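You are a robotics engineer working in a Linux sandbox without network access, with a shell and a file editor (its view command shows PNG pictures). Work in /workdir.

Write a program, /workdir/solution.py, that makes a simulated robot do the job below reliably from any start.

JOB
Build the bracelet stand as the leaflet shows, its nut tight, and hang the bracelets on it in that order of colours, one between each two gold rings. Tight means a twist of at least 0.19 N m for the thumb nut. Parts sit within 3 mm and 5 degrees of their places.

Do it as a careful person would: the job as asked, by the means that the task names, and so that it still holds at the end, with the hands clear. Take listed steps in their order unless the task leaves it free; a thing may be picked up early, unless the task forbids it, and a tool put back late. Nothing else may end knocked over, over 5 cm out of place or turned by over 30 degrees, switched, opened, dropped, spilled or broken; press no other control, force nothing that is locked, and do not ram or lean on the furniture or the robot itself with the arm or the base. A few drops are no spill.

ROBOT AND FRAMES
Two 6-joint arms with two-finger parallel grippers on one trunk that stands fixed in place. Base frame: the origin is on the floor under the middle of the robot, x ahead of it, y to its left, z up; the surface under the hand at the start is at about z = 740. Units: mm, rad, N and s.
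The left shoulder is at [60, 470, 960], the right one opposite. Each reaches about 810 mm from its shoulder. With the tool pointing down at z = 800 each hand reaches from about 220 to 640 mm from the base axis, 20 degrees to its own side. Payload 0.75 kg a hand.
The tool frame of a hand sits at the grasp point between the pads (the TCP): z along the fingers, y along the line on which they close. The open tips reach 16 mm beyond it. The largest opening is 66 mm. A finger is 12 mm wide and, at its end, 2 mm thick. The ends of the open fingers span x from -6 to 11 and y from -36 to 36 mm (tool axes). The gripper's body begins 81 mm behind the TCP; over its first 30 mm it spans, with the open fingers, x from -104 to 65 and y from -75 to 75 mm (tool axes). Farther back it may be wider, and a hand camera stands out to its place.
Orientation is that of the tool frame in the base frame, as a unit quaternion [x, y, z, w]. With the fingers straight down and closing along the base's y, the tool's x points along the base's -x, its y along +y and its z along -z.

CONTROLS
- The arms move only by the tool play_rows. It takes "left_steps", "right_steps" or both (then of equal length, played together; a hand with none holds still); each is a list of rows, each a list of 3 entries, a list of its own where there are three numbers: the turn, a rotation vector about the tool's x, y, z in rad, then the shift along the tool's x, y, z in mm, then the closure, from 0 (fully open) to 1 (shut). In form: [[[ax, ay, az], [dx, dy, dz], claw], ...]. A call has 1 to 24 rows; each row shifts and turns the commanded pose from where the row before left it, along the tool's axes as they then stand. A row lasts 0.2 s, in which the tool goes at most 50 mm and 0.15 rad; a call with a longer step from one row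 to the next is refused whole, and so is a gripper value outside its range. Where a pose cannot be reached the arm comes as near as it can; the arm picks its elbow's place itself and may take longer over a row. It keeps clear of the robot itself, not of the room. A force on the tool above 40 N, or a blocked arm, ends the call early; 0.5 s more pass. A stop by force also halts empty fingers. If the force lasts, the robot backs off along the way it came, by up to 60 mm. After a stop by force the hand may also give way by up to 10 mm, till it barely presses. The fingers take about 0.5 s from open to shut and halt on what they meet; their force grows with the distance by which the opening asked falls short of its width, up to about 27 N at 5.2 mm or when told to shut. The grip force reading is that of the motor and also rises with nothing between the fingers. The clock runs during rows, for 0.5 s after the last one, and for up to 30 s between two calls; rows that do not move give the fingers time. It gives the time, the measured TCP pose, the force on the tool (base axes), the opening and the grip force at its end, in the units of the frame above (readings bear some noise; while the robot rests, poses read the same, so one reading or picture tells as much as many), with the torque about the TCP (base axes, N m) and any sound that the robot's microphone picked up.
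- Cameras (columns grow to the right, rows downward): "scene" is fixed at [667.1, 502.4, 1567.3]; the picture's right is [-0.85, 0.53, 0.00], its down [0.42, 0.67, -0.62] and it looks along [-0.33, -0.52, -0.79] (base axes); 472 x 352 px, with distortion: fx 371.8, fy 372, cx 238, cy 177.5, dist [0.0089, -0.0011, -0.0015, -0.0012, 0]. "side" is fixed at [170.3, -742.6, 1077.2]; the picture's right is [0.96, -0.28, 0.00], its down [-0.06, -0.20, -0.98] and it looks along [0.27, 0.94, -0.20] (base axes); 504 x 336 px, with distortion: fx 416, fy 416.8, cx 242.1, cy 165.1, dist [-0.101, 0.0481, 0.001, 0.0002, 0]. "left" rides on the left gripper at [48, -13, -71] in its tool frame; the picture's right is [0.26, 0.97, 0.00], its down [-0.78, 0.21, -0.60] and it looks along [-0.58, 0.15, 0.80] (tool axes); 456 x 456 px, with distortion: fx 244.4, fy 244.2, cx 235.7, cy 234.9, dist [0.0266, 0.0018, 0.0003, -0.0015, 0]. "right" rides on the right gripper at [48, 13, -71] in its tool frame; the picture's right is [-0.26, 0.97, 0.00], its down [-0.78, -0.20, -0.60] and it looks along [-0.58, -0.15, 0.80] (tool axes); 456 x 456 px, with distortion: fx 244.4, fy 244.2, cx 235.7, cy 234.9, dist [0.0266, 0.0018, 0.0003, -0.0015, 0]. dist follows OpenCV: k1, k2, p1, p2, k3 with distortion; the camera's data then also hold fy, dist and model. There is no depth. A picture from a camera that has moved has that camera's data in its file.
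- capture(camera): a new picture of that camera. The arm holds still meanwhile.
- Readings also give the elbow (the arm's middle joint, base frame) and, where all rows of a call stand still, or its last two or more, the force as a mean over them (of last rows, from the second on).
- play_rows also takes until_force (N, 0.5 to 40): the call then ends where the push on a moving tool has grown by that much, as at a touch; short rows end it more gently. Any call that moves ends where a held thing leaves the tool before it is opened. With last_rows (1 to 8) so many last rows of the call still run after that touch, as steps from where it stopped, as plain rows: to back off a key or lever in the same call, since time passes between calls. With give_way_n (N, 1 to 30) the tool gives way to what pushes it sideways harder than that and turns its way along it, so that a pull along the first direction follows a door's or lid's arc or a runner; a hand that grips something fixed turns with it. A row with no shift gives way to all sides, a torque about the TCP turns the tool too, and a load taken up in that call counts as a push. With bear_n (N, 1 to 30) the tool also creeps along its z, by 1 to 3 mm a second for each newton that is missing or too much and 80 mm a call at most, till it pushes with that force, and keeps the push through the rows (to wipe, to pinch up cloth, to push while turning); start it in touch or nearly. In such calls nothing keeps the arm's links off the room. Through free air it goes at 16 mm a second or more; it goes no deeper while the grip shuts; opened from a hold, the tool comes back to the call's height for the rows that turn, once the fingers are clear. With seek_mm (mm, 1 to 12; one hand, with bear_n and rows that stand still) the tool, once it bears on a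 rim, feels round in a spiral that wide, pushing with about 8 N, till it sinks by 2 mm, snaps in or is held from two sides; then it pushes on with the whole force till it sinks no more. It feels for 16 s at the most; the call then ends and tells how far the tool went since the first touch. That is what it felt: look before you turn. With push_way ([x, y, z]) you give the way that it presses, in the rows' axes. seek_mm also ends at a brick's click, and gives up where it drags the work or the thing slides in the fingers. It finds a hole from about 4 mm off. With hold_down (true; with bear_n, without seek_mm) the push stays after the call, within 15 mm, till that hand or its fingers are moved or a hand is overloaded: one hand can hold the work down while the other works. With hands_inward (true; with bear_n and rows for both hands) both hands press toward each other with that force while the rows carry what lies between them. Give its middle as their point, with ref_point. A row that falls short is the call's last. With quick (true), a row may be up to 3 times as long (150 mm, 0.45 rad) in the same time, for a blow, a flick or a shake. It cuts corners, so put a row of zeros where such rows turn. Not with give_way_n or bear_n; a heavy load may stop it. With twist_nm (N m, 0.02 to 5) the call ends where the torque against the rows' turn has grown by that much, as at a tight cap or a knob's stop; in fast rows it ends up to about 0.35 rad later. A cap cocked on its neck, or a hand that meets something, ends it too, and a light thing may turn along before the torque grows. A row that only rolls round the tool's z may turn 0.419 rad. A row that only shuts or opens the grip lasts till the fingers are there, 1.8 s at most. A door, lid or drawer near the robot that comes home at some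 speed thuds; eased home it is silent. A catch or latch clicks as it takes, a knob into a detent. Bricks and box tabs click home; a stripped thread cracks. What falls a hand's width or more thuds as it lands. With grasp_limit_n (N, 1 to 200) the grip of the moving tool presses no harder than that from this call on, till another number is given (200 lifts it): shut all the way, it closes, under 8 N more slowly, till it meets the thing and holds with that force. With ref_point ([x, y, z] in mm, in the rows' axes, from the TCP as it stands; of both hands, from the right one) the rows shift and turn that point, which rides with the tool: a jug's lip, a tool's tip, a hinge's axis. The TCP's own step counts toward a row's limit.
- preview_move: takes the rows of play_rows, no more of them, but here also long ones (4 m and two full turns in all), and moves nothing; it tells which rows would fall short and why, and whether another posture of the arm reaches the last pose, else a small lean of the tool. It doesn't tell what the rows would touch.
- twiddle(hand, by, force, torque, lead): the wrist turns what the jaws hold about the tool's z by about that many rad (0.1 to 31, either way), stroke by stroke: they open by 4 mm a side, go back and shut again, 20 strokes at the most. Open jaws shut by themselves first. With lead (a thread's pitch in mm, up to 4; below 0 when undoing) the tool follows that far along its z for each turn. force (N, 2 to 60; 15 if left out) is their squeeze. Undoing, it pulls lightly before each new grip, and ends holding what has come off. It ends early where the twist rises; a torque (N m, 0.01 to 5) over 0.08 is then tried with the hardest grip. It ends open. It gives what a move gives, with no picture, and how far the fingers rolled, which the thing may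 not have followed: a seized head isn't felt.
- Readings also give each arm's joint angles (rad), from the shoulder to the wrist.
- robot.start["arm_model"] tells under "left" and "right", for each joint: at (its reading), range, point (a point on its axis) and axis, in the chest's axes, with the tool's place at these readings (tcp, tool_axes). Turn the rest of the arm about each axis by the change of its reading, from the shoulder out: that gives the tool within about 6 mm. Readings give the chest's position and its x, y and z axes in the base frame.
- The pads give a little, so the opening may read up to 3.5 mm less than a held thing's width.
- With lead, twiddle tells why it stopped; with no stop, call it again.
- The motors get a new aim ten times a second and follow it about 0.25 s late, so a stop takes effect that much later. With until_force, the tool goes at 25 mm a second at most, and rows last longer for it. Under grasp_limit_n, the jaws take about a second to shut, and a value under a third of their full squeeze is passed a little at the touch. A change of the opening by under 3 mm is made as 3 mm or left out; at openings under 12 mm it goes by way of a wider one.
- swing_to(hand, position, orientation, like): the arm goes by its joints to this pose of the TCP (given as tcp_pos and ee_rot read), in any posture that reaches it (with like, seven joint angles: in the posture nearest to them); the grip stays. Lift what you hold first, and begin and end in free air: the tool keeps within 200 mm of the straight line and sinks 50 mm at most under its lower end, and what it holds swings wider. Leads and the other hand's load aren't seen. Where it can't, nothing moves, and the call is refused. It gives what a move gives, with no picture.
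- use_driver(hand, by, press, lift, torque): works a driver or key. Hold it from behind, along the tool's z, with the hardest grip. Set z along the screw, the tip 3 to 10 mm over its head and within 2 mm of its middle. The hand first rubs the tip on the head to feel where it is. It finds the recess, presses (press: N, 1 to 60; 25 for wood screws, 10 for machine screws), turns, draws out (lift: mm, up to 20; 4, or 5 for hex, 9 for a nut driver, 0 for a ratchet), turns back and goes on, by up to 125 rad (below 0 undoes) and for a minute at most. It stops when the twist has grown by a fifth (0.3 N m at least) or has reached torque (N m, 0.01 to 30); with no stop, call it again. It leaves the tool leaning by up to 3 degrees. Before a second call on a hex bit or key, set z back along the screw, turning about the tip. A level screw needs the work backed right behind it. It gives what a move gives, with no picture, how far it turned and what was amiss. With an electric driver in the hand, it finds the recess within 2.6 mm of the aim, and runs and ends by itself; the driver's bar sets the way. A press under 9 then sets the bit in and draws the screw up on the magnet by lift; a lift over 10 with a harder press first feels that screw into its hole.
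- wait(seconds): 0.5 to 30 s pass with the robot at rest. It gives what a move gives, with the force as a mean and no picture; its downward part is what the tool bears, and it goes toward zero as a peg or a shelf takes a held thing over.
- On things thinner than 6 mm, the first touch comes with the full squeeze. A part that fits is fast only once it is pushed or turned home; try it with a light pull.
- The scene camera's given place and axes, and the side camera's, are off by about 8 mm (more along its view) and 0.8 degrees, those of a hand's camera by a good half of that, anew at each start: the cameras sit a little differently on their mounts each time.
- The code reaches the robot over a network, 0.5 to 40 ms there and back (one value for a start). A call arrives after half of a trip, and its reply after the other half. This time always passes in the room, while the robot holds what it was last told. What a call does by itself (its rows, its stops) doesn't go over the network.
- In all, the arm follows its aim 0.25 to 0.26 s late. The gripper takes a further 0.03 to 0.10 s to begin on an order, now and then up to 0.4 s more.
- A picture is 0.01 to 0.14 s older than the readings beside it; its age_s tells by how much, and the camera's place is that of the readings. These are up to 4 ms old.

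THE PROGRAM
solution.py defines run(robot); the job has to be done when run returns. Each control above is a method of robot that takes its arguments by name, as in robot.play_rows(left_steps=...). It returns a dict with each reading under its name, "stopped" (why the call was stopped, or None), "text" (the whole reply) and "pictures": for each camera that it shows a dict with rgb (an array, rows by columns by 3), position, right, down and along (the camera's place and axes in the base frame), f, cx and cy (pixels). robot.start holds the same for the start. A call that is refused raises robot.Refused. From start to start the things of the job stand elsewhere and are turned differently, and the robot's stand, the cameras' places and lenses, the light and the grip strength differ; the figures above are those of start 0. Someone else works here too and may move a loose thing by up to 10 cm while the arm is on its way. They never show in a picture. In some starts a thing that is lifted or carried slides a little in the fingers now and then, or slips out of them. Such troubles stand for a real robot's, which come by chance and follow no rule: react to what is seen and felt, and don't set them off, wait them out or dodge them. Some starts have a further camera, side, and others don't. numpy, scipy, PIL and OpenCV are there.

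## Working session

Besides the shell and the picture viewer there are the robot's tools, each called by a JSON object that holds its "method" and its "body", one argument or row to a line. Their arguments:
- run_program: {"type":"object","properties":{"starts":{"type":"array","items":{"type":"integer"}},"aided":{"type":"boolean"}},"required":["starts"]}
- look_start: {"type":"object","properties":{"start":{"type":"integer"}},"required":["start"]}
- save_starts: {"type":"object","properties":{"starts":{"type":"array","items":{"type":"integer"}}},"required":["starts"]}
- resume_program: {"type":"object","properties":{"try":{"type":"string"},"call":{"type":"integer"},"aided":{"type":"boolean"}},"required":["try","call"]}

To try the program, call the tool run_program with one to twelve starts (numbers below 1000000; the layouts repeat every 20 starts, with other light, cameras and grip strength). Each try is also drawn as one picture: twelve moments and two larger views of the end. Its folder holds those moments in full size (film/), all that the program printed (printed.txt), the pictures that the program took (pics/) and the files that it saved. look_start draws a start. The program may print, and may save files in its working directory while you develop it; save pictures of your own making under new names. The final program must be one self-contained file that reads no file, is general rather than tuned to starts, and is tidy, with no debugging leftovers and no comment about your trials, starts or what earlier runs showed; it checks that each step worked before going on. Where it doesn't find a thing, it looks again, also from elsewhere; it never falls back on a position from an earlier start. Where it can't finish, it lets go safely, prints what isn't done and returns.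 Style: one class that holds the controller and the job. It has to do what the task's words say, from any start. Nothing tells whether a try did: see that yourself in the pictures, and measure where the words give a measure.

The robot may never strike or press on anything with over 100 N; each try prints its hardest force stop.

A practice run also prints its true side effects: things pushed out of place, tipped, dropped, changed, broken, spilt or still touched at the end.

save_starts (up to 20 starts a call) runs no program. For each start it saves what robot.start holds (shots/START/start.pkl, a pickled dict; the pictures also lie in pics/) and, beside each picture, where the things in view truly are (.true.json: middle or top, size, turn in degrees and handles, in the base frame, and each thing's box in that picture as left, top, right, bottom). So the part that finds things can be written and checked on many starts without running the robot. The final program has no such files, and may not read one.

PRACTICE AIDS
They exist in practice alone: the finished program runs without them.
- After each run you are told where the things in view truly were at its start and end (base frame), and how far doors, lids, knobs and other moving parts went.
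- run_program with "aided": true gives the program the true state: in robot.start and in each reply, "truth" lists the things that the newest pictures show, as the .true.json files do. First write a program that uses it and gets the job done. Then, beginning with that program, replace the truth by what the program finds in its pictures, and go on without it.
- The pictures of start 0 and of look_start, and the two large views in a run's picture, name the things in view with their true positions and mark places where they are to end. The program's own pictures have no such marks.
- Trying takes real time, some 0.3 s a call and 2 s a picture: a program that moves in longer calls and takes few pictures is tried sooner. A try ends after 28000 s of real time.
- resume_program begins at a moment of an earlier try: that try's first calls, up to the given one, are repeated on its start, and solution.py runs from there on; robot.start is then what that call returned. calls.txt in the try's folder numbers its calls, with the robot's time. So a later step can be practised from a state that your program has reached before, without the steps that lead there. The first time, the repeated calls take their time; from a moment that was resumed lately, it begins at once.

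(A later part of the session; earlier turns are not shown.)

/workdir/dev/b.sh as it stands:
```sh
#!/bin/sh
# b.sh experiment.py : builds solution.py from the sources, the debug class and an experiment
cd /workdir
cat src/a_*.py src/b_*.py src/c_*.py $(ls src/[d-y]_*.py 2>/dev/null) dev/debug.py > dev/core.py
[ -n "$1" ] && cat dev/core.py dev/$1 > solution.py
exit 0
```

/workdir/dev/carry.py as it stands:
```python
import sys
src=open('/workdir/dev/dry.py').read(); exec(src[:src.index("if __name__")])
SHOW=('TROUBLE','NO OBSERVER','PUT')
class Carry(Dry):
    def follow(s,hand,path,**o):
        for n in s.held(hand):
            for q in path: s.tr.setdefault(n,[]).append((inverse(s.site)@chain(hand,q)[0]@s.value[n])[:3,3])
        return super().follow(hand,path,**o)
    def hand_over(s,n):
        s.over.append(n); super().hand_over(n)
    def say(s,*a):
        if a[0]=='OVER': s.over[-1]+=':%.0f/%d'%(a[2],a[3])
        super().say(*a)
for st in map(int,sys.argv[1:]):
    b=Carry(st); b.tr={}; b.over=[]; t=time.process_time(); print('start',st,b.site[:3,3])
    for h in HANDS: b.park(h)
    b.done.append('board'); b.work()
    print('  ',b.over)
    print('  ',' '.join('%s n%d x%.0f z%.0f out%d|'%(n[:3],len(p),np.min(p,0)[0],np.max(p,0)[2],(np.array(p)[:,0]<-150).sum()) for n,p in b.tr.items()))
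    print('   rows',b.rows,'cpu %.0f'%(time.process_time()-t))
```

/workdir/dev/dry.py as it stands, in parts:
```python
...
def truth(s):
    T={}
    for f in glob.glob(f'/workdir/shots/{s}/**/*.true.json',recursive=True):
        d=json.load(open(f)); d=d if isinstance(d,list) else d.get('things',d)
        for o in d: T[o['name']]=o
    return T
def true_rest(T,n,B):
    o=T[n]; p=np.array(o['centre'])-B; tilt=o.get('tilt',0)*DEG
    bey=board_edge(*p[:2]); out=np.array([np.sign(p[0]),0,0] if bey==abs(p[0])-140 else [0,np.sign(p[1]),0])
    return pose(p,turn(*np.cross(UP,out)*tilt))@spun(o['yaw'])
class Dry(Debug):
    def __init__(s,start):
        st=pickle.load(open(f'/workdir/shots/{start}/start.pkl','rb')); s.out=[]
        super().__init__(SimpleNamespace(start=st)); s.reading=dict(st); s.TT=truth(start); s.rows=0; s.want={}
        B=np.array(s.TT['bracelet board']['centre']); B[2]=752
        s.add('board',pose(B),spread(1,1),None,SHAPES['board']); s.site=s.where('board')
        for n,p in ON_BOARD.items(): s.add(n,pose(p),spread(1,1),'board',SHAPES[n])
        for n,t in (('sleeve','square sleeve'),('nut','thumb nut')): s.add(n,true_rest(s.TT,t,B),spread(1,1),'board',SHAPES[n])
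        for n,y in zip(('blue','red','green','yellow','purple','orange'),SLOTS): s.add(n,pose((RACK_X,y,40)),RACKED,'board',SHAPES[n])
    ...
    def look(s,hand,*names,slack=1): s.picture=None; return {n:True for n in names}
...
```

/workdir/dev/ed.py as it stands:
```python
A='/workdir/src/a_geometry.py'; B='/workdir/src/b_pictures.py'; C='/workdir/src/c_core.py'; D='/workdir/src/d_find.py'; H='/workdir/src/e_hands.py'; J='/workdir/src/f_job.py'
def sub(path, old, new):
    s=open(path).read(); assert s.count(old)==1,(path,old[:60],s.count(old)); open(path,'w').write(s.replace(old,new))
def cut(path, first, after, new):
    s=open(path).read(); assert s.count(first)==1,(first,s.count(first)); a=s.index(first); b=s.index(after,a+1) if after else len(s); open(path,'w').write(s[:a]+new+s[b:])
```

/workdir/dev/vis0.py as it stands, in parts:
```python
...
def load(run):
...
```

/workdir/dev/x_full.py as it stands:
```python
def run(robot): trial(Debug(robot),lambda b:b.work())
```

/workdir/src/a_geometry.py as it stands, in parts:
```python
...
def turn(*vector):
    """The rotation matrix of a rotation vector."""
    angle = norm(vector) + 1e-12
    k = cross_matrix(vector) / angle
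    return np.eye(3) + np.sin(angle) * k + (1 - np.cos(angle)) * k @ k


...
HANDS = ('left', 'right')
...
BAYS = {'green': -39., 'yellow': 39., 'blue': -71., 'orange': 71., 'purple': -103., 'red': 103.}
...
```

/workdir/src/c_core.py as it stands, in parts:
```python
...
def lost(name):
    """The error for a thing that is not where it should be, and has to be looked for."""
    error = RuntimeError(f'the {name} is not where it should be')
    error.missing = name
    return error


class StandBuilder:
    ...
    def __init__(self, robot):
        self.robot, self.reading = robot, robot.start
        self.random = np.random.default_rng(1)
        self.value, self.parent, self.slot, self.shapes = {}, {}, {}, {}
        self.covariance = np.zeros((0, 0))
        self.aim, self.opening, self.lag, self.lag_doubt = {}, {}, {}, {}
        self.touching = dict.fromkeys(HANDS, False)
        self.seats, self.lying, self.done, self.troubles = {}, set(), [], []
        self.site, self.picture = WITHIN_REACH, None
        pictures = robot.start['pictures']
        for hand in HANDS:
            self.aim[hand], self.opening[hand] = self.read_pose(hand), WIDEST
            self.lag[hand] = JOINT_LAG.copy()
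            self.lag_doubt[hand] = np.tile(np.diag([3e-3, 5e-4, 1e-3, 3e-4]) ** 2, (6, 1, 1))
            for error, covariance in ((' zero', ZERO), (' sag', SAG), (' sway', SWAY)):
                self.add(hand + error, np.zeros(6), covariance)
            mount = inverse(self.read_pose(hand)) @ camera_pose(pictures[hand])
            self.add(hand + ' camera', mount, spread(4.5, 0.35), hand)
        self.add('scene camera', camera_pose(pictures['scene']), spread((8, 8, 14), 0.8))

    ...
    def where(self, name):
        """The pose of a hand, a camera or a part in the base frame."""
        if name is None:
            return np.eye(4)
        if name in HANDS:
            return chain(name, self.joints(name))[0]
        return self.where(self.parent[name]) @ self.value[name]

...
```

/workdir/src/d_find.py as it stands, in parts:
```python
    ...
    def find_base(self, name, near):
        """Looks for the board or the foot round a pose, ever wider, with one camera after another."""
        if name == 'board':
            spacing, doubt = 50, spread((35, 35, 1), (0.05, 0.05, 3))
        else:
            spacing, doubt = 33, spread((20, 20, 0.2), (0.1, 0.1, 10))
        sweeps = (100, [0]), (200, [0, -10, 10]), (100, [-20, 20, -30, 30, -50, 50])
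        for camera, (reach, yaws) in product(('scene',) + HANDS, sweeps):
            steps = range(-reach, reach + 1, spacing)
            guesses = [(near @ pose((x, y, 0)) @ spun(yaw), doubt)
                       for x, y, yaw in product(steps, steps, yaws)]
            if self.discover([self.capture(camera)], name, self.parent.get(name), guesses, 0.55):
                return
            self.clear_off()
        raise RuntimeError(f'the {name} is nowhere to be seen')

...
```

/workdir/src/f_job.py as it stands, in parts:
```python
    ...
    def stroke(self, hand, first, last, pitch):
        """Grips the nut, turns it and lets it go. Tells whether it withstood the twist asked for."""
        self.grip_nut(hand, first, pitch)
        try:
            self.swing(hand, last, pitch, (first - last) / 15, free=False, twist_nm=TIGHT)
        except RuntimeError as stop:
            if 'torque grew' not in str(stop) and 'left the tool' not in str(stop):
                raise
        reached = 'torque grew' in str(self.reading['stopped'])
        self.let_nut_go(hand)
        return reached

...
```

```bash
cd /workdir; for r in runs/039* runs/041*; do grep -B2 CHECK $r/log.txt | grep pic | sed 's/\/[0-9]*,[0-9]*//g' | cut -c12-200; done
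```

```text
pic 322 left  board:0.75/246 foot:0.89/56 bar:0.59/78 post:0.64/39 green:0.66/66 yellow:0.72/80 blue:0.75/79 orange:0.76/86 purple:0.72/72 red:0.73/80
pic 323 right board:0.74/128 foot:0.90/53 bar:0.56/76 post:0.65/38 green:0.69/65 yellow:0.65/67 blue:0.72/82 orange:0.67/70 purple:0.74/85 red:0.66/60
pic 291 left  board:0.74/135 foot:0.87/48 bar:0.52/68 post:0.69/39 green:0.63/64 yellow:0.67/60 blue:0.72/76 orange:0.71/82 purple:0.69/63 red:0.71/79
pic 292 right board:0.68/224 foot:0.90/57 bar:0.53/72 post:0.71/41 green:0.65/69 yellow:0.58/59 blue:0.67/75 orange:0.56/59 purple:0.72/75 red:0.61/61
pic 332 left  board:0.66/146 foot:0.89/54 bar:0.59/78 post:0.67/39 green:0.62/64 yellow:0.68/74 blue:0.60/63 orange:0.63/71 purple:0.71/72 red:0.70/74
pic 333 right board:0.69/222 foot:0.90/55 bar:0.55/74 post:0.65/38 green:0.60/67 yellow:0.62/62 blue:0.60/68 orange:0.61/64 purple:0.58/63 red:0.64/65
pic 311 left  board:0.74/138 foot:0.90/54 bar:0.52/70 post:0.66/39 green:0.69/70 yellow:0.73/57 blue:0.69/69 orange:0.73/85 purple:0.75/69 red:0.71/81
pic 312 right board:0.63/111 foot:0.89/55 bar:0.47/61 post:0.66/40 green:0.65/47 yellow:0.55/56 blue:0.69/78 orange:0.55/55 purple:0.66/73 red:0.61/57
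pic 295 left  board:0.82/51 foot:0.98/16 bar:0.55/70 post:0.70/28 green:0.70/72 yellow:0.75/84 blue:0.73/78 orange:0.75/88 purple:0.76/75 red:0.70/80
pic 296 right board:0.71/236 foot:0.92/58 bar:0.53/69 post:0.66/40 green:0.61/66 yellow:0.68/70 blue:0.67/76 orange:0.60/64 purple:0.65/71 red:0.72/70
pic 283 left  board:0.63/64 bar:0.56/75 post:0.68/23 green:0.62/64 yellow:0.65/73 blue:0.66/67 orange:0.72/83 purple:0.68/67 red:0.68/70
pic 284 right board:0.73/232 foot:0.90/57 bar:0.52/70 post:0.71/42 green:0.61/68 yellow:0.54/53 blue:0.65/76 orange:0.60/65 purple:0.71/78 red:0.63/65
pic 343 left  board:0.67/38 bar:0.52/59 post:0.61/22 green:0.61/59 yellow:0.60/65 blue:0.65/68 orange:0.66/73 purple:0.66/68 red:0.68/80
pic 344 right board:0.68/120 foot:0.91/56 bar:0.57/70 post:0.68/40 green:0.68/48 yellow:0.53/54 blue:0.74/68 orange:0.53/53 purple:0.65/72 red:0.60/54
pic 312 left  board:0.73/225 foot:0.92/56 bar:0.55/74 post:0.70/41 green:0.70/73 yellow:0.68/75 blue:0.69/75 orange:0.71/82 purple:0.69/62 red:0.69/74
pic 313 right board:0.70/121 foot:0.92/54 bar:0.53/65 post:0.85/51 green:0.67/65 yellow:0.57/57 blue:0.70/80 orange:0.61/61 purple:0.62/70 red:0.59/55
pic 273 left  board:0.73/229 foot:0.90/57 bar:0.60/79 post:0.69/41 green:0.69/71 yellow:0.67/75 blue:0.74/78 orange:0.67/77 purple:0.79/80 red:0.69/74
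pic 274 right board:0.75/244 foot:0.92/55 bar:0.54/72 post:0.79/47 green:0.64/70 yellow:0.60/60 blue:0.71/82 orange:0.66/74 purple:0.72/80 red:0.68/62
pic 298 left  board:0.67/219 foot:0.87/55 bar:0.56/74 post:0.67/38 green:0.64/67 yellow:0.57/61 blue:0.64/68 orange:0.57/66 purple:0.66/67 red:0.61/64
pic 299 right board:0.75/68 bar:0.54/69 post:0.84/31 green:0.65/72 yellow:0.67/69 blue:0.68/78 orange:0.68/69 purple:0.64/65 red:0.62/59
pic 292 left  board:0.77/146 foot:0.93/55 bar:0.56/73 post:0.82/49 green:0.66/67 yellow:0.69/64 blue:0.75/75 orange:0.69/79 purple:0.75/70 red:0.72/80
pic 293 right board:0.77/254 foot:0.94/58 bar:0.53/70 post:0.81/49 green:0.70/75 yellow:0.68/67 blue:0.76/88 orange:0.69/72 purple:0.68/77 red:0.64/64
pic 301 left  board:0.74/226 foot:0.90/53 bar:0.59/78 post:0.65/38 green:0.71/74 yellow:0.70/78 blue:0.73/79 orange:0.74/84 purple:0.70/59 red:0.71/76
pic 302 right board:0.69/120 foot:0.93/57 bar:0.57/70 post:0.85/49 green:0.64/62 yellow:0.55/57 blue:0.68/78 orange:0.64/64 purple:0.64/72 red:0.63/59
```

```bash
cd /workdir; python - <<'E'
exec(open('dev/ed.py').read())
sub(D,"round a pose, ever wider, with one camera after another.","round a pose, ever wider, with each camera in turn.")
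sub(J,"Tells whether it withstood the twist asked for.","Tells whether it withstood a tight twist.")
sub(J,'''        for hand in HANDS:
            self.look(hand, *BAYS, slack=2)
''','''        looks = [self.look(hand, *BAYS, slack=2) for hand in HANDS]
        for name in BAYS:
            if all(found[name] is False for found in looks):
                raise lost(name)
''')
E
sh dev/b.sh x_full.py; cat > dev/t19.py <<'E'
import sys
src=open('/workdir/dev/dry.py').read(); exec(src[:src.index("def true_rest")])
class T(Debug):
    def say(s,*a): s.said.append(a)
    def capture(s,c): return dict(s.robot.start['pictures'][c],camera=c+' camera')
    def clear_off(s): pass
for st in map(int,sys.argv[1:]):
    b=T(SimpleNamespace(start=pickle.load(open(f'/workdir/shots/{st}/start.pkl','rb')))); b.said=[]; t=time.process_time()
    b.find_base('board',b.site)
    print(st,b.where('board')[:2,3]-truth(st)['bracelet board']['centre'][:2],len(b.said),[d[1] for d in b.dbg[:12]],'%.1f'%(time.process_time()-t))
E
cd v; (python ../dev/t19.py $(seq 0 19) > c0.txt 2>&1 & python ../dev/carry.py 2 1 > c1.txt 2>&1; wait); cat c0.txt c1.txt
```

```text
0 [10.5 15.2] 1 [[0.73], [0.72], [0.72], [0.72], [0.72], [0.72], [0.72], [0.72], [0.72], [0.72], [0.71], [0.7]] 3.2
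1 [ 7.3 -4.1] 1 [[0.75], [0.75], [0.75], [0.75], [0.75], [0.75], [0.75], [0.75], [0.74], [0.74], [0.74], [0.74]] 2.3
2 [ 1.6 -5.3] 1 [[0.67], [0.67], [0.67], [0.67], [0.67], [0.67], [0.67], [0.67], [0.67], [0.67], [0.67], [0.67]] 2.7
3 [16.5 -1.3] 1 [[0.72], [0.72], [0.72], [0.72], [0.72], [0.72], [0.72], [0.72], [0.72], [0.72], [0.72], [0.71]] 3.2
4 [ 6.4 -9.3] 1 [[0.74], [0.74], [0.74], [0.74], [0.74], [0.74], [0.74], [0.74], [0.74], [0.73], [0.73], [0.73]] 3.0
5 [  1.4 -13.7] 1 [[0.68], [0.68], [0.68], [0.68], [0.68], [0.68], [0.68], [0.68], [0.68], [0.68], [0.68], [0.68]] 2.5
6 [ 13.4 -16.6] 1 [[0.68], [0.68], [0.68], [0.68], [0.68], [0.68], [0.68], [0.68], [0.67], [0.57], [0.56], [0.56]] 3.2
7 [-7.1 -1.9] 1 [[0.66], [0.66], [0.66], [0.66], [0.66], [0.66], [0.66], [0.66], [0.66], [0.6], [0.49], [0.48]] 2.6
8 [-5.1  6.9] 1 [[0.68], [0.68], [0.68], [0.68], [0.68], [0.68], [0.68], [0.68], [0.68], [0.68], [0.67], [0.51]] 2.5
9 [ -5.8 -13.3] 1 [[0.72], [0.72], [0.72], [0.72], [0.72], [0.72], [0.72], [0.72], [0.72], [0.72], [0.72], [0.72]] 2.8
10 [-4.9  0.5] 1 [[0.73], [0.73], [0.73], [0.73], [0.73], [0.73], [0.73], [0.73], [0.73], [0.73], [0.73], [0.73]] 3.4
11 [13.8  5. ] 1 [[0.65], [0.65], [0.65], [0.65], [0.65], [0.65], [0.64], [0.64], [0.64], [0.64], [0.64], [0.64]] 3.1
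12 [19.6  0.9] 1 [[0.69], [0.68], [0.68], [0.68], [0.68], [0.68], [0.68], [0.68], [0.68], [0.68], [0.68], [0.68]] 2.1
13 [5.  2.6] 1 [[0.78], [0.78], [0.78], [0.78], [0.78], [0.78], [0.78], [0.78], [0.78], [0.78], [0.77], [0.77]] 2.5
14 [3.4 2.1] 1 [[0.74], [0.74], [0.74], [0.74], [0.74], [0.74], [0.74], [0.74], [0.74], [0.74], [0.73], [0.73]] 3.2
15 [7.1 1.5] 1 [[0.71], [0.7], [0.69], [0.69], [0.68], [0.67], [0.67], [0.67], [0.67], [0.67], [0.67], [0.67]] 2.6
16 [15.5 -9.5] 1 [[0.66], [0.66], [0.66], [0.66], [0.66], [0.66], [0.65], [0.65], [0.65], [0.65], [0.65], [0.64]] 2.7
17 [6.6 9.2] 1 [[0.75], [0.75], [0.75], [0.75], [0.75], [0.75], [0.75], [0.75], [0.75], [0.75], [0.75], [0.75]] 3.0
18 [-2.7  3.3] 1 [[0.72], [0.72], [0.71], [0.71], [0.71], [0.71], [0.71], [0.71], [0.71], [0.71], [0.71], [0.71]] 3.0
19 [ 9.3 18.2] 1 [[0.7], [0.7], [0.7], [0.7], [0.7], [0.7], [0.69], [0.69], [0.69], [0.69], [0.69], [0.69]] 3.1
start 2 [435.  35. 752.]
     PUT sleeve 11.737045616189492 [-107.9  264.1    8. ]
   ['green:13/1', 'yellow:13/1', 'blue:13/1', 'orange:13/1']
   pos n39 x60 z51 out0| sle n153 x-108 z310 out0| bar n58 x-105 z278 out0| nut n70 x60 z253 out0| gre n115 x-72 z290 out0| yel n116 x-123 z300 out0| blu n110 x-123 z300 out0| ora n104 x-114 z290 out0| pur n45 x-8 z161 out0| red n46 x-8 z161 out0|
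   rows 2242 cpu 56
start 1 [535.  35. 752.]
   ['green:13/1', 'yellow:13/1', 'blue:13/1', 'orange:13/1']
   pos n42 x60 z51 out0| sle n96 x-165 z252 out15| bar n62 x-105 z274 out0| nut n97 x-52 z313 out0| gre n113 x-123 z290 out0| yel n113 x-123 z290 out0| blu n108 x-123 z316 out0| ora n106 x-123 z290 out0| pur n43 x-8 z161 out0| red n46 x-8 z161 out0|
   rows 2300 cpu 38
```

{"method": "run_program", "body": {
  "starts": [52,53,54,55,56,57,58,59,61,62,66,69]
}}

```text
start 52: the program ran to its end; ended at 1483 s after 813 calls; force stops 0; side effects: none; picture: runs/049_start52/film.png
truly, at the start (base frame, mm): square post middle [538.0, -175.0, 846.0], turned -90.0 degrees; square sleeve middle [304.0, 223.0, 760.0], turned -95.0 degrees; velvet bar middle [330.0, 35.0, 780.0], turned -90.0 degrees; bead bracelet middle [427.0, 230.0, 792.0], turned -171.0 degrees; bead bracelet middle [427.0, -210.0, 792.0], turned -171.0 degrees; bead bracelet middle [427.0, -110.0, 792.0], turned -171.0 degrees; bead bracelet middle [427.0, 280.0, 792.0], turned -171.0 degrees; bead bracelet middle [427.0, 180.0, 792.0], turned -171.0 degrees; bead bracelet middle [427.0, -160.0, 792.0], turned -171.0 degrees; thumb nut middle [520.0, 263.0, 760.0], turned 146.0 degrees; bracelet board middle [435.0, 35.0, 761.0], turned -90.0 degrees; marble foot middle [495.0, 35.0, 765.0], turned -90.0 degrees
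truly, at the end (base frame, mm): square post middle [495.0, 35.0, 850.0], turned -91.0 degrees; square sleeve middle [495.0, 35.0, 786.0], turned -91.0 degrees; velvet bar middle [495.0, 35.0, 913.0], turned -89.0 degrees; bead bracelet middle [493.0, 139.0, 905.0], turned 1.0 degrees; bead bracelet middle [493.0, 106.0, 905.0], turned -175.0 degrees; bead bracelet middle [494.0, 73.0, 905.0], turned 3.0 degrees; bead bracelet middle [496.0, -5.0, 905.0], turned -179.0 degrees; bead bracelet middle [496.0, -36.0, 905.0], turned -1.0 degrees; bead bracelet middle [498.0, -69.0, 905.0], turned 0.0 degrees; thumb nut middle [495.0, 35.0, 941.0], turned -166.0 degrees; oil vial middle [445.0, -645.0, 774.0], turned -90.0 degrees
[1023.9] TROUBLE green there is no room to take the green ['hang:2109', 'thread:2086', 'fetch:1839', 'pick_up:1768', 'take:1726']
cpu 163.30882658899998

start 53: the program ran to its end; ended at 1221 s after 711 calls; force stops 0; side effects: none; picture: runs/049_start53/film.png
truly, at the start (base frame, mm): square post middle [538.0, -175.0, 846.0], turned -90.0 degrees; square sleeve middle [514.0, 320.0, 760.0], turned -81.0 degrees; velvet bar middle [330.0, 35.0, 780.0], turned -90.0 degrees; bead bracelet middle [427.0, 230.0, 792.0], turned -172.0 degrees; bead bracelet middle [427.0, -210.0, 792.0], turned -172.0 degrees; bead bracelet middle [427.0, -110.0, 792.0], turned -172.0 degrees; bead bracelet middle [427.0, 280.0, 792.0], turned -172.0 degrees; bead bracelet middle [427.0, 180.0, 792.0], turned -172.0 degrees; bead bracelet middle [427.0, -160.0, 792.0], turned -172.0 degrees; thumb nut middle [535.0, 260.0, 760.0], turned 90.0 degrees; bracelet board middle [435.0, 35.0, 761.0], turned -90.0 degrees; marble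 foot middle [495.0, 35.0, 765.0], turned -90.0 degrees; bracelet stand leaflet middle [706.0, 86.0, 873.0], turned -92.0 degrees
truly, at the end (base frame, mm): square post middle [495.0, 35.0, 850.0], turned -91.0 degrees; square sleeve middle [495.0, 35.0, 786.0], turned -91.0 degrees; velvet bar middle [495.0, 35.0, 913.0], turned -89.0 degrees; bead bracelet middle [493.0, 139.0, 905.0], turned 3.0 degrees; bead bracelet middle [493.0, 107.0, 905.0], turned -180.0 degrees; bead bracelet middle [494.0, 75.0, 905.0], turned -179.0 degrees; bead bracelet middle [496.0, -3.0, 905.0], turned 178.0 degrees; bead bracelet middle [497.0, -35.0, 905.0], turned 0.0 degrees; bead bracelet middle [497.0, -67.0, 905.0], turned 0.0 degrees; thumb nut middle [495.0, 35.0, 941.0], turned 125.0 degrees
cpu 100.644344066

start 54: the program ran to its end; ended at 1222 s after 731 calls; force stops 0; side effects: none; picture: runs/049_start54/film.png
truly, at the start (base frame, mm): square post middle [538.0, -175.0, 846.0], turned -90.0 degrees; square sleeve middle [583.0, 50.0, 757.0], turned -139.0 degrees; velvet bar middle [330.0, 35.0, 780.0], turned -90.0 degrees; bead bracelet middle [427.0, 230.0, 792.0], turned -177.0 degrees; bead bracelet middle [427.0, -210.0, 792.0], turned -177.0 degrees; bead bracelet middle [427.0, -110.0, 792.0], turned -177.0 degrees; bead bracelet middle [427.0, 280.0, 792.0], turned -177.0 degrees; bead bracelet middle [427.0, 180.0, 792.0], turned -177.0 degrees; bead bracelet middle [427.0, -160.0, 792.0], turned -177.0 degrees; thumb nut middle [535.0, 260.0, 760.0], turned 90.0 degrees; bracelet board middle [435.0, 35.0, 761.0], turned -90.0 degrees; marble foot middle [495.0, 35.0, 765.0], turned -90.0 degrees
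truly, at the end (base frame, mm): square post middle [495.0, 35.0, 850.0], turned -90.0 degrees; square sleeve middle [495.0, 35.0, 786.0], turned 179.0 degrees; velvet bar middle [495.0, 35.0, 913.0], turned -91.0 degrees; bead bracelet middle [496.0, 139.0, 905.0], turned 0.0 degrees; bead bracelet middle [496.0, 106.0, 905.0], turned 1.0 degrees; bead bracelet middle [496.0, 75.0, 905.0], turned 179.0 degrees; bead bracelet middle [495.0, -2.0, 905.0], turned 179.0 degrees; bead bracelet middle [494.0, -36.0, 905.0], turned 176.0 degrees; bead bracelet middle [494.0, -67.0, 905.0], turned -1.0 degrees; thumb nut middle [495.0, 35.0, 941.0], turned 123.0 degrees
[ 757.9] TROUBLE green there is no room to take the green ['hang:2109', 'thread:2086', 'fetch:1839', 'pick_up:1768', 'take:1726']
cpu 103.138809275

start 55: the program ran to its end; ended at 1265 s after 758 calls; force stops 0; side effects: none; picture: runs/049_start55/film.png
truly, at the start (base frame, mm): square post middle [538.0, -175.0, 846.0], turned -90.0 degrees; square sleeve middle [573.0, 333.0, 755.0], turned -19.0 degrees; velvet bar middle [330.0, 35.0, 780.0], turned -90.0 degrees; bead bracelet middle [427.0, 230.0, 792.0], turned -173.0 degrees; bead bracelet middle [427.0, -210.0, 792.0], turned -173.0 degrees; bead bracelet middle [427.0, -110.0, 792.0], turned -173.0 degrees; bead bracelet middle [427.0, 280.0, 792.0], turned -173.0 degrees; bead bracelet middle [427.0, 180.0, 792.0], turned -173.0 degrees; bead bracelet middle [427.0, -160.0, 792.0], turned -173.0 degrees; thumb nut middle [535.0, 260.0, 760.0], turned 90.0 degrees; bracelet board middle [435.0, 35.0, 761.0], turned -90.0 degrees; marble foot middle [495.0, 35.0, 765.0], turned -90.0 degrees; bracelet stand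 leaflet middle [732.0, 100.0, 873.0], turned -88.0 degrees
truly, at the end (base frame, mm): square post middle [495.0, 35.0, 850.0], turned -91.0 degrees; square sleeve middle [495.0, 35.0, 786.0], turned -91.0 degrees; velvet bar middle [495.0, 35.0, 913.0], turned -92.0 degrees; bead bracelet middle [498.0, 139.0, 905.0], turned -1.0 degrees; bead bracelet middle [497.0, 106.0, 905.0], turned -3.0 degrees; bead bracelet middle [496.0, 74.0, 905.0], turned -180.0 degrees; bead bracelet middle [494.0, -3.0, 905.0], turned 178.0 degrees; bead bracelet middle [494.0, -34.0, 905.0], turned -2.0 degrees; bead bracelet middle [492.0, -68.0, 905.0], turned -3.0 degrees; thumb nut middle [495.0, 35.0, 941.0], turned 129.0 degrees; oil vial middle [445.0, -645.0, 774.0], turned -90.0 degrees
[ 771.6] TROUBLE green there is no room to take the green ['hang:2109', 'thread:2086', 'fetch:1839', 'pick_up:1768', 'take:1726']
cpu 107.76909001

start 56: the program ran to its end; ended at 1340 s after 760 calls; force stops 0; side effects: none; picture: runs/049_start56/film.png
truly, at the start (base frame, mm): square post middle [638.0, -175.0, 846.0], turned -90.0 degrees; square sleeve middle [371.0, 32.0, 748.0], turned 61.0 degrees; velvet bar middle [430.0, 35.0, 780.0], turned -90.0 degrees; bead bracelet middle [527.0, 230.0, 792.0], turned -178.0 degrees; bead bracelet middle [527.0, -210.0, 792.0], turned -178.0 degrees; bead bracelet middle [527.0, -110.0, 792.0], turned -178.0 degrees; bead bracelet middle [527.0, 280.0, 792.0], turned -178.0 degrees; bead bracelet middle [527.0, 180.0, 792.0], turned -178.0 degrees; bead bracelet middle [527.0, -160.0, 792.0], turned -178.0 degrees; thumb nut middle [635.0, 260.0, 760.0], turned 90.0 degrees; bracelet board middle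 [535.0, 35.0, 761.0], turned -90.0 degrees; marble foot middle [595.0, 35.0, 765.0], turned -90.0 degrees
truly, at the end (base frame, mm): square post middle [595.0, 35.0, 850.0], turned -91.0 degrees; square sleeve middle [595.0, 35.0, 786.0], turned 89.0 degrees; velvet bar middle [595.0, 35.0, 913.0], turned -91.0 degrees; bead bracelet middle [596.0, 141.0, 905.0], turned 1.0 degrees; bead bracelet middle [595.0, 106.0, 905.0], turned -180.0 degrees; bead bracelet middle [596.0, 76.0, 905.0], turned 180.0 degrees; bead bracelet middle [595.0, -2.0, 905.0], turned 179.0 degrees; bead bracelet middle [594.0, -35.0, 905.0], turned 179.0 degrees; bead bracelet middle [595.0, -65.0, 905.0], turned -1.0 degrees; thumb nut middle [595.0, 35.0, 941.0], turned 164.0 degrees
cpu 97.699767276

start 57: the program ran to its end; ended at 1309 s after 748 calls; force stops 0; side effects: none; picture: runs/049_start57/film.png
truly, at the start (base frame, mm): square post middle [538.0, -175.0, 846.0], turned -90.0 degrees; square sleeve middle [477.0, 345.0, 748.0], turned 176.0 degrees; velvet bar middle [330.0, 35.0, 780.0], turned -90.0 degrees; bead bracelet middle [427.0, 230.0, 792.0], turned -177.0 degrees; bead bracelet middle [427.0, -210.0, 792.0], turned -177.0 degrees; bead bracelet middle [427.0, -110.0, 792.0], turned -177.0 degrees; bead bracelet middle [427.0, 280.0, 792.0], turned -177.0 degrees; bead bracelet middle [427.0, 180.0, 792.0], turned -177.0 degrees; bead bracelet middle [427.0, -160.0, 792.0], turned -177.0 degrees; thumb nut middle [554.0, 276.0, 760.0], turned 72.0 degrees; bracelet board middle [435.0, 35.0, 761.0], turned -90.0 degrees; marble foot middle [495.0, 35.0, 765.0], turned -90.0 degrees
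truly, at the end (base frame, mm): square post middle [495.0, 35.0, 850.0], turned -91.0 degrees; square sleeve middle [495.0, 35.0, 786.0], turned -91.0 degrees; velvet bar middle [495.0, 35.0, 913.0], turned -91.0 degrees; bead bracelet middle [497.0, 139.0, 905.0], turned -1.0 degrees; bead bracelet middle [497.0, 107.0, 905.0], turned 165.0 degrees; bead bracelet middle [496.0, 75.0, 905.0], turned 179.0 degrees; bead bracelet middle [495.0, -2.0, 905.0], turned 179.0 degrees; bead bracelet middle [493.0, -37.0, 905.0], turned -2.0 degrees; bead bracelet middle [492.0, -66.0, 905.0], turned -1.0 degrees; thumb nut middle [495.0, 35.0, 941.0], turned 139.0 degrees
[ 831.3] TROUBLE green there is no room to take the green ['hang:2109', 'thread:2086', 'fetch:1839', 'pick_up:1768', 'take:1726']
cpu 106.980106827

start 58: the program ran to its end; ended at 1236 s after 716 calls; force stops 0; side effects: none; picture: runs/049_start58/film.png
truly, at the start (base frame, mm): square post middle [538.0, -125.0, 846.0], turned -90.0 degrees; square sleeve middle [533.0, 256.0, 760.0], turned -105.0 degrees; velvet bar middle [330.0, 85.0, 780.0], turned -90.0 degrees; bead bracelet middle [427.0, 280.0, 792.0], turned -174.0 degrees; bead bracelet middle [427.0, -160.0, 792.0], turned -174.0 degrees; bead bracelet middle [427.0, -60.0, 792.0], turned -174.0 degrees; bead bracelet middle [427.0, 330.0, 792.0], turned -174.0 degrees; bead bracelet middle [427.0, 230.0, 792.0], turned -174.0 degrees; bead bracelet middle [427.0, -110.0, 792.0], turned -174.0 degrees; thumb nut middle [535.0, 310.0, 760.0], turned 90.0 degrees; bracelet board middle [435.0, 85.0, 761.0], turned -90.0 degrees; marble foot middle [495.0, 85.0, 765.0], turned -90.0 degrees
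truly, at the end (base frame, mm): square post middle [495.0, 85.0, 850.0], turned -91.0 degrees; square sleeve middle [495.0, 85.0, 786.0], turned -2.0 degrees; velvet bar middle [495.0, 85.0, 913.0], turned -91.0 degrees; bead bracelet middle [498.0, 187.0, 905.0], turned -1.0 degrees; bead bracelet middle [497.0, 155.0, 905.0], turned 1.0 degrees; bead bracelet middle [497.0, 123.0, 905.0], turned -2.0 degrees; bead bracelet middle [495.0, 46.0, 905.0], turned -3.0 degrees; bead bracelet middle [494.0, 14.0, 905.0], turned -1.0 degrees; bead bracelet middle [492.0, -19.0, 905.0], turned -3.0 degrees; thumb nut middle [495.0, 85.0, 941.0], turned 112.0 degrees; oil vial middle [445.0, -595.0, 774.0], turned -90.0 degrees; bracelet board middle [435.0, 85.0, 761.0], turned -90.0 degrees; marble foot middle [495.0, 85.0, 765.0], turned -90.0 degrees; polish bottle middle [545.0, -560.0, 781.0], turned -90.0 degrees
cpu 109.38355721799999

start 59: the program ran to its end; ended at 1178 s after 656 calls; force stops 0; side effects: none; picture: runs/049_start59/film.png
truly, at the start (base frame, mm): square post middle [538.0, -175.0, 846.0], turned -90.0 degrees; square sleeve middle [509.0, 350.0, 748.0], turned 143.0 degrees; velvet bar middle [330.0, 35.0, 780.0], turned -90.0 degrees; bead bracelet middle [427.0, 230.0, 792.0], turned -177.0 degrees; bead bracelet middle [427.0, -210.0, 792.0], turned -177.0 degrees; bead bracelet middle [427.0, -110.0, 792.0], turned -177.0 degrees; bead bracelet middle [427.0, 280.0, 792.0], turned -177.0 degrees; bead bracelet middle [427.0, 180.0, 792.0], turned -177.0 degrees; bead bracelet middle [427.0, -160.0, 792.0], turned -177.0 degrees; thumb nut middle [518.0, 278.0, 760.0], turned -109.0 degrees; bracelet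 board middle [435.0, 35.0, 761.0], turned -90.0 degrees; marble foot middle [495.0, 35.0, 765.0], turned -90.0 degrees
truly, at the end (base frame, mm): square post middle [495.0, 35.0, 850.0], turned -91.0 degrees; square sleeve middle [495.0, 35.0, 786.0], turned 179.0 degrees; velvet bar middle [495.0, 35.0, 913.0], turned -90.0 degrees; bead bracelet middle [496.0, 138.0, 905.0], turned 1.0 degrees; bead bracelet middle [497.0, 106.0, 905.0], turned 179.0 degrees; bead bracelet middle [496.0, 74.0, 905.0], turned -178.0 degrees; bead bracelet middle [495.0, -5.0, 905.0], turned 179.0 degrees; bead bracelet middle [495.0, -35.0, 905.0], turned 178.0 degrees; bead bracelet middle [494.0, -69.0, 905.0], turned -2.0 degrees; thumb nut middle [495.0, 35.0, 941.0], turned -45.0 degrees
[ 710.5] TROUBLE green there is no room to take the green ['hang:2109', 'thread:2086', 'fetch:1839', 'pick_up:1768', 'take:1726']
cpu 100.013846435

start 61: the program ran to its end; ended at 1347 s after 773 calls; force stops 0; side effects: none; picture: runs/049_start61/film.png
truly, at the start (base frame, mm): square post middle [638.0, -175.0, 846.0], turned -90.0 degrees; square sleeve middle [370.0, 42.0, 748.0], turned 132.0 degrees; velvet bar middle [430.0, 35.0, 780.0], turned -90.0 degrees; bead bracelet middle [527.0, 230.0, 792.0], turned -178.0 degrees; bead bracelet middle [527.0, -210.0, 792.0], turned -178.0 degrees; bead bracelet middle [527.0, -110.0, 792.0], turned -178.0 degrees; bead bracelet middle [527.0, 280.0, 792.0], turned -178.0 degrees; bead bracelet middle [527.0, 180.0, 792.0], turned -178.0 degrees; bead bracelet middle [527.0, -160.0, 792.0], turned -178.0 degrees; thumb nut middle [631.0, 245.0, 760.0], turned -30.0 degrees; bracelet board middle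 [535.0, 35.0, 761.0], turned -90.0 degrees; marble foot middle [595.0, 35.0, 765.0], turned -90.0 degrees
truly, at the end (base frame, mm): square post middle [595.0, 35.0, 850.0], turned -90.0 degrees; square sleeve middle [595.0, 35.0, 786.0], turned 178.0 degrees; velvet bar middle [594.0, 35.0, 913.0], turned -91.0 degrees; bead bracelet middle [596.0, 139.0, 905.0], turned 1.0 degrees; bead bracelet middle [595.0, 107.0, 905.0], turned -179.0 degrees; bead bracelet middle [595.0, 76.0, 905.0], turned -180.0 degrees; bead bracelet middle [594.0, -2.0, 905.0], turned 179.0 degrees; bead bracelet middle [594.0, -37.0, 905.0], turned 178.0 degrees; bead bracelet middle [594.0, -68.0, 905.0], turned -2.0 degrees; thumb nut middle [595.0, 35.0, 941.0], turned 34.0 degrees
cpu 98.182044371

start 62: the program ran to its end; ended at 1372 s after 798 calls; force stops 0; side effects: none; picture: runs/049_start62/film.png
truly, at the start (base frame, mm): square post middle [538.0, -175.0, 846.0], turned -90.0 degrees; square sleeve middle [390.0, 336.0, 756.0], turned -38.0 degrees; velvet bar middle [330.0, 35.0, 780.0], turned -90.0 degrees; bead bracelet middle [427.0, 230.0, 792.0], turned -173.0 degrees; bead bracelet middle [427.0, -210.0, 792.0], turned -173.0 degrees; bead bracelet middle [427.0, -110.0, 792.0], turned -173.0 degrees; bead bracelet middle [427.0, 280.0, 792.0], turned -173.0 degrees; bead bracelet middle [427.0, 180.0, 792.0], turned -173.0 degrees; bead bracelet middle [427.0, -160.0, 792.0], turned -173.0 degrees; thumb nut middle [550.0, 249.0, 760.0], turned 124.0 degrees; bracelet board middle [435.0, 35.0, 761.0], turned -90.0 degrees; marble foot middle [495.0, 35.0, 765.0], turned -90.0 degrees; bracelet stand leaflet middle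 [721.0, -32.0, 873.0], turned -82.0 degrees
truly, at the end (base frame, mm): square post middle [495.0, 35.0, 850.0], turned -90.0 degrees; square sleeve middle [495.0, 35.0, 786.0], turned -2.0 degrees; velvet bar middle [495.0, 35.0, 913.0], turned -91.0 degrees; bead bracelet middle [496.0, 139.0, 905.0], turned 1.0 degrees; bead bracelet middle [496.0, 107.0, 905.0], turned 2.0 degrees; bead bracelet middle [495.0, 75.0, 905.0], turned 178.0 degrees; bead bracelet middle [494.0, -3.0, 905.0], turned 179.0 degrees; bead bracelet middle [494.0, -36.0, 905.0], turned 176.0 degrees; bead bracelet middle [494.0, -68.0, 905.0], turned -1.0 degrees; thumb nut middle [495.0, 35.0, 941.0], turned -130.0 degrees; oil vial middle [445.0, -645.0, 774.0], turned -90.0 degrees
[ 914.5] TROUBLE green there is no room to take the green ['hang:2109', 'thread:2086', 'fetch:1839', 'pick_up:1768', 'take:1726']
cpu 120.210436794

start 66: the program ran to its end; ended at 1364 s after 791 calls; force stops 0; side effects: none; picture: runs/049_start66/film.png
truly, at the start (base frame, mm): square post middle [538.0, -125.0, 846.0], turned -90.0 degrees; square sleeve middle [586.0, -31.0, 755.0], turned -93.0 degrees; velvet bar middle [330.0, 85.0, 780.0], turned -90.0 degrees; bead bracelet middle [427.0, 280.0, 792.0], turned 179.0 degrees; bead bracelet middle [427.0, -160.0, 792.0], turned 179.0 degrees; bead bracelet middle [427.0, -60.0, 792.0], turned 179.0 degrees; bead bracelet middle [427.0, 330.0, 792.0], turned 179.0 degrees; bead bracelet middle [427.0, 230.0, 792.0], turned 179.0 degrees; bead bracelet middle [427.0, -110.0, 792.0], turned 179.0 degrees; thumb nut middle [535.0, 310.0, 760.0], turned 90.0 degrees; bracelet board middle [435.0, 85.0, 761.0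], turned -90.0 degrees; marble foot middle [495.0, 85.0, 765.0], turned -90.0 degrees; bracelet stand leaflet middle [719.0, 97.0, 873.0], turned -90.0 degrees
truly, at the end (base frame, mm): square post middle [495.0, 85.0, 850.0], turned 0.0 degrees; square sleeve middle [495.0, 85.0, 786.0], turned -1.0 degrees; velvet bar middle [494.0, 86.0, 913.0], turned -91.0 degrees; bead bracelet middle [496.0, 188.0, 905.0], turned 0.0 degrees; bead bracelet middle [495.0, 156.0, 905.0], turned 2.0 degrees; bead bracelet middle [495.0, 124.0, 905.0], turned 0.0 degrees; bead bracelet middle [495.0, 47.0, 905.0], turned -1.0 degrees; bead bracelet middle [494.0, 15.0, 905.0], turned -2.0 degrees; bead bracelet middle [493.0, -19.0, 905.0], turned -2.0 degrees; thumb nut middle [495.0, 85.0, 941.0], turned 132.0 degrees; oil vial middle [445.0, -595.0, 774.0], turned -90.0 degrees; bracelet board middle [435.0, 85.0, 761.0], turned -90.0 degrees; polish bottle middle [545.0, -560.0, 781.0], turned -90.0 degrees; marble foot middle [494.0, 85.0, 765.0], turned -91.0 degrees
cpu 111.169501659

start 69: the program ran to its end; ended at 1387 s after 795 calls; force stops 0; side effects: none; picture: runs/049_start69/film.png
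truly, at the start (base frame, mm): square post middle [588.0, -175.0, 846.0], turned -90.0 degrees; square sleeve middle [463.0, 138.0, 760.0], turned 78.0 degrees; velvet bar middle [380.0, 35.0, 780.0], turned -90.0 degrees; bead bracelet middle [477.0, 230.0, 792.0], turned -175.0 degrees; bead bracelet middle [477.0, -210.0, 792.0], turned -175.0 degrees; bead bracelet middle [477.0, -110.0, 792.0], turned -175.0 degrees; bead bracelet middle [477.0, 280.0, 792.0], turned -175.0 degrees; bead bracelet middle [477.0, 180.0, 792.0], turned -175.0 degrees; bead bracelet middle [477.0, -160.0, 792.0], turned -175.0 degrees; thumb nut middle [572.0, 267.0, 760.0], turned -85.0 degrees; bracelet board middle [485.0, 35.0, 761.0], turned -90.0 degrees; marble foot middle [545.0, 35.0, 765.0], turned -90.0 degrees
truly, at the end (base frame, mm): square post middle [545.0, 35.0, 850.0], turned -91.0 degrees; square sleeve middle [545.0, 35.0, 786.0], turned 89.0 degrees; velvet bar middle [545.0, 35.0, 913.0], turned -91.0 degrees; bead bracelet middle [547.0, 137.0, 905.0], turned 0.0 degrees; bead bracelet middle [546.0, 106.0, 905.0], turned -178.0 degrees; bead bracelet middle [545.0, 72.0, 905.0], turned 178.0 degrees; bead bracelet middle [545.0, -3.0, 905.0], turned 179.0 degrees; bead bracelet middle [543.0, -37.0, 905.0], turned 179.0 degrees; bead bracelet middle [544.0, -67.0, 905.0], turned -1.0 degrees; thumb nut middle [545.0, 35.0, 941.0], turned -29.0 degrees
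cpu 117.869574375
```

```bash
cd /workdir; for r in runs/049*; do echo "$r: $(grep -c HUNG $r/log.txt) hung; $(grep ' stroke ' $r/log.txt | awk '{for(i=1;i<=NF;i++) if($i=="stroke" && $(i+2)>0) printf "%s", ($(i+1)=="True"?"T":".")}') foot $(grep ' stroke ' $r/log.txt | tail -1 | awk '{print $NF}'); $(grep ASKEW $r/log.txt | awk '{print $NF}' | tr '\n' ' ') pecks $(grep -c PECK $r/log.txt)"; grep CHECK $r/log.txt | cut -c15-330; done; du -sh runs
```

```text
runs/049_start52: 6 hung; .T.T foot -0.07; 1.47]  pecks 8
 [-0.56, 0.16, 135.01, -0.1, -0.23, 1.42] [([0.2, -0.7, -0.5], [-0.6, -0.5]), ([0.0, -0.7, -0.5], [-0.4, -0.2]), ([-0.8, 0.3, -0.7], [-0.1, 0.1]), ([-0.3, 0.3, -0.2], [1.6, -0.2]), ([0.1, -0.7, -1.0], [-1.9, -0.1]), ([0.2, 0.4, -0.5], [0.6, -0.4])]
runs/049_start53: 7 hung; T..T foot -0.04; 1.18]  pecks 4
 [-0.58, 0.02, 135.16, 0.07, -0.31, 1.05] [([-0.3, 0.2, -0.5], [-1.5, 0.0]), ([-0.5, 0.7, -0.6], [0.3, -0.0]), ([0.5, 0.7, -0.6], [-0.5, 0.0]), ([-1.0, 0.3, -0.5], [0.0, -0.3]), ([-0.1, 0.2, -0.4], [-1.4, -0.4]), ([0.1, 0.5, -0.6], [1.7, -0.1])]
runs/049_start54: 6 hung; .T.T foot 0.01; -0.26]  pecks 6
 [0.39, 0.32, 134.86, -0.05, 0.02, -0.47] [([-0.4, 2.0, -0.5], [0.3, 0.0]), ([-0.2, 0.1, -0.2], [0.4, 0.2]), ([-1.0, -0.2, -0.6], [-1.0, 0.3]), ([-0.2, -1.1, -0.3], [-0.1, 0.2]), ([-0.4, 0.4, -0.4], [-0.9, 0.1]), ([-0.3, -0.1, -0.3], [0.6, -0.1])]
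runs/049_start55: 7 hung; ...T.T foot -0.06; -1.59]  pecks 5
 [-0.15, -0.1, 135.05, 0.08, -0.06, -1.66] [([-0.3, 0.7, -0.3], [-0.6, -0.4]), ([0.0, 0.2, -0.3], [0.6, -0.3]), ([1.1, 1.7, -0.5], [1.8, 0.0]), ([0.1, -0.2, -0.3], [0.2, -0.2]), ([-0.4, -0.2, -0.5], [-1.1, -0.9]), ([-0.5, 1.2, -0.4], [0.5, -0.2])]
runs/049_start56: 7 hung; ...TT foot -0.18; -1.01]  pecks 4
 [0.59, 0.44, 135.0, 0.02, 0.18, -0.43] [([-0.4, 2.0, -0.3], [0.1, -0.0]), ([-0.0, 1.2, -0.4], [0.2, 0.2]), ([-0.4, 0.4, -0.3], [-0.2, -0.1]), ([-1.0, -0.7, -0.6], [0.6, -0.1]), ([0.6, 2.4, -0.3], [0.7, -0.3]), ([-0.2, 2.0, -0.4], [1.1, -0.3])]
runs/049_start57: 6 hung; ..TT foot 0.05; -1.27]  pecks 5
 [-0.53, 0.09, 135.09, 0.08, -0.28, -1.32] [([0.3, 1.6, -0.4], [0.0, -0.2]), ([-0.0, 0.3, -0.3], [0.5, -0.2]), ([-1.1, -0.9, -0.6], [-0.3, 0.4]), ([-0.1, 0.2, -1.2], [0.5, 0.3]), ([-0.8, 1.4, -0.7], [-0.6, 1.1]), ([-0.1, 0.3, -0.7], [0.7, 0.1])]
runs/049_start58: 6 hung; .....T.T foot -0.02; -1.25]  pecks 6
 [-0.39, -0.17, 135.15, -0.01, -0.09, -1.34] [([0.5, 0.7, -0.6], [-0.2, -0.6]), ([0.4, -0.2, -0.3], [-0.3, 0.1]), ([0.2, 0.8, -0.6], [-0.5, -0.5]), ([0.3, -0.2, -0.3], [0.3, -0.5]), ([-0.3, -0.8, -0.8], [-1.1, -0.8]), ([0.3, -0.6, -0.2], [0.2, -0.4])]
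runs/049_start59: 6 hung; .TT foot -0.03; -0.47]  pecks 4
 [-0.4, 0.42, 135.35, -0.18, -0.15, -0.54] [([-0.2, -0.7, -0.5], [-0.7, -0.4]), ([-0.0, -0.1, -0.3], [0.8, 0.1]), ([-0.0, 1.3, -0.8], [-1.1, -0.0]), ([0.8, 0.0, -0.3], [-1.0, -0.0]), ([0.1, -0.9, -0.8], [-1.8, -0.6]), ([-0.6, 0.3, -0.1], [0.6, -0.5])]
runs/049_start61: 6 hung; .....T.T foot 0.01; -2.47] -0.28]  pecks 6
 [-1.39, 0.66, 135.05, -0.05, -0.42, -0.37] [([-0.1, 1.1, -0.3], [-1.7, 0.3]), ([-0.4, 1.0, -0.3], [1.2, 0.5]), ([-0.2, -1.2, -0.4], [-0.3, 0.7]), ([-0.2, 0.0, -0.4], [0.4, 0.4]), ([0.4, -0.1, -0.9], [-1.1, 0.0]), ([-0.2, -0.2, -0.4], [1.0, -0.2])]
runs/049_start62: 6 hung; .......T.T foot -0.08; -2.14] -0.22]  pecks 6
 [-0.44, 0.1, 135.05, 0.08, -0.23, -0.52] [([-0.3, 0.3, -0.4], [-1.0, -0.1]), ([-0.2, 0.9, -0.4], [0.7, 0.3]), ([-0.2, 0.0, -0.4], [-1.5, 0.2]), ([-0.3, 0.4, -0.5], [0.9, -0.1]), ([-0.3, -0.5, -0.4], [-0.7, 0.4]), ([-0.3, 0.7, -0.7], [1.7, -0.2])]
runs/049_start66: 6 hung; ......T.....T foot -0.03; -2.19] -0.12]  pecks 7
 [0.01, 0.08, 135.08, -0.02, 0.06, -0.58] [([0.9, 0.6, -0.7], [0.2, -0.0]), ([0.3, -0.1, -0.4], [0.5, -0.1]), ([0.7, 0.6, -0.7], [-0.7, -0.2]), ([-0.1, -0.4, -0.3], [0.3, -0.1]), ([-0.0, -1.6, -0.6], [-1.0, -1.0]), ([-0.2, -0.9, -0.1], [0.2, -0.3])]
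runs/049_start69: 6 hung; ...TT foot -0.15; -0.59]  pecks 10
 [-0.35, -0.18, 135.12, -0.04, -0.06, -0.86] [([-0.5, 0.8, -0.4], [-0.7, -0.1]), ([-1.0, -1.5, -0.3], [-0.4, -0.3]), ([-0.8, -0.6, -0.7], [-0.4, -0.4]), ([-1.3, 0.0, -0.4], [1.6, -0.1]), ([0.1, 1.4, -0.6], [-0.2, -0.2]), ([-0.9, -0.7, 0.1], [0.2, -0.5])]
2.7G	runs
```

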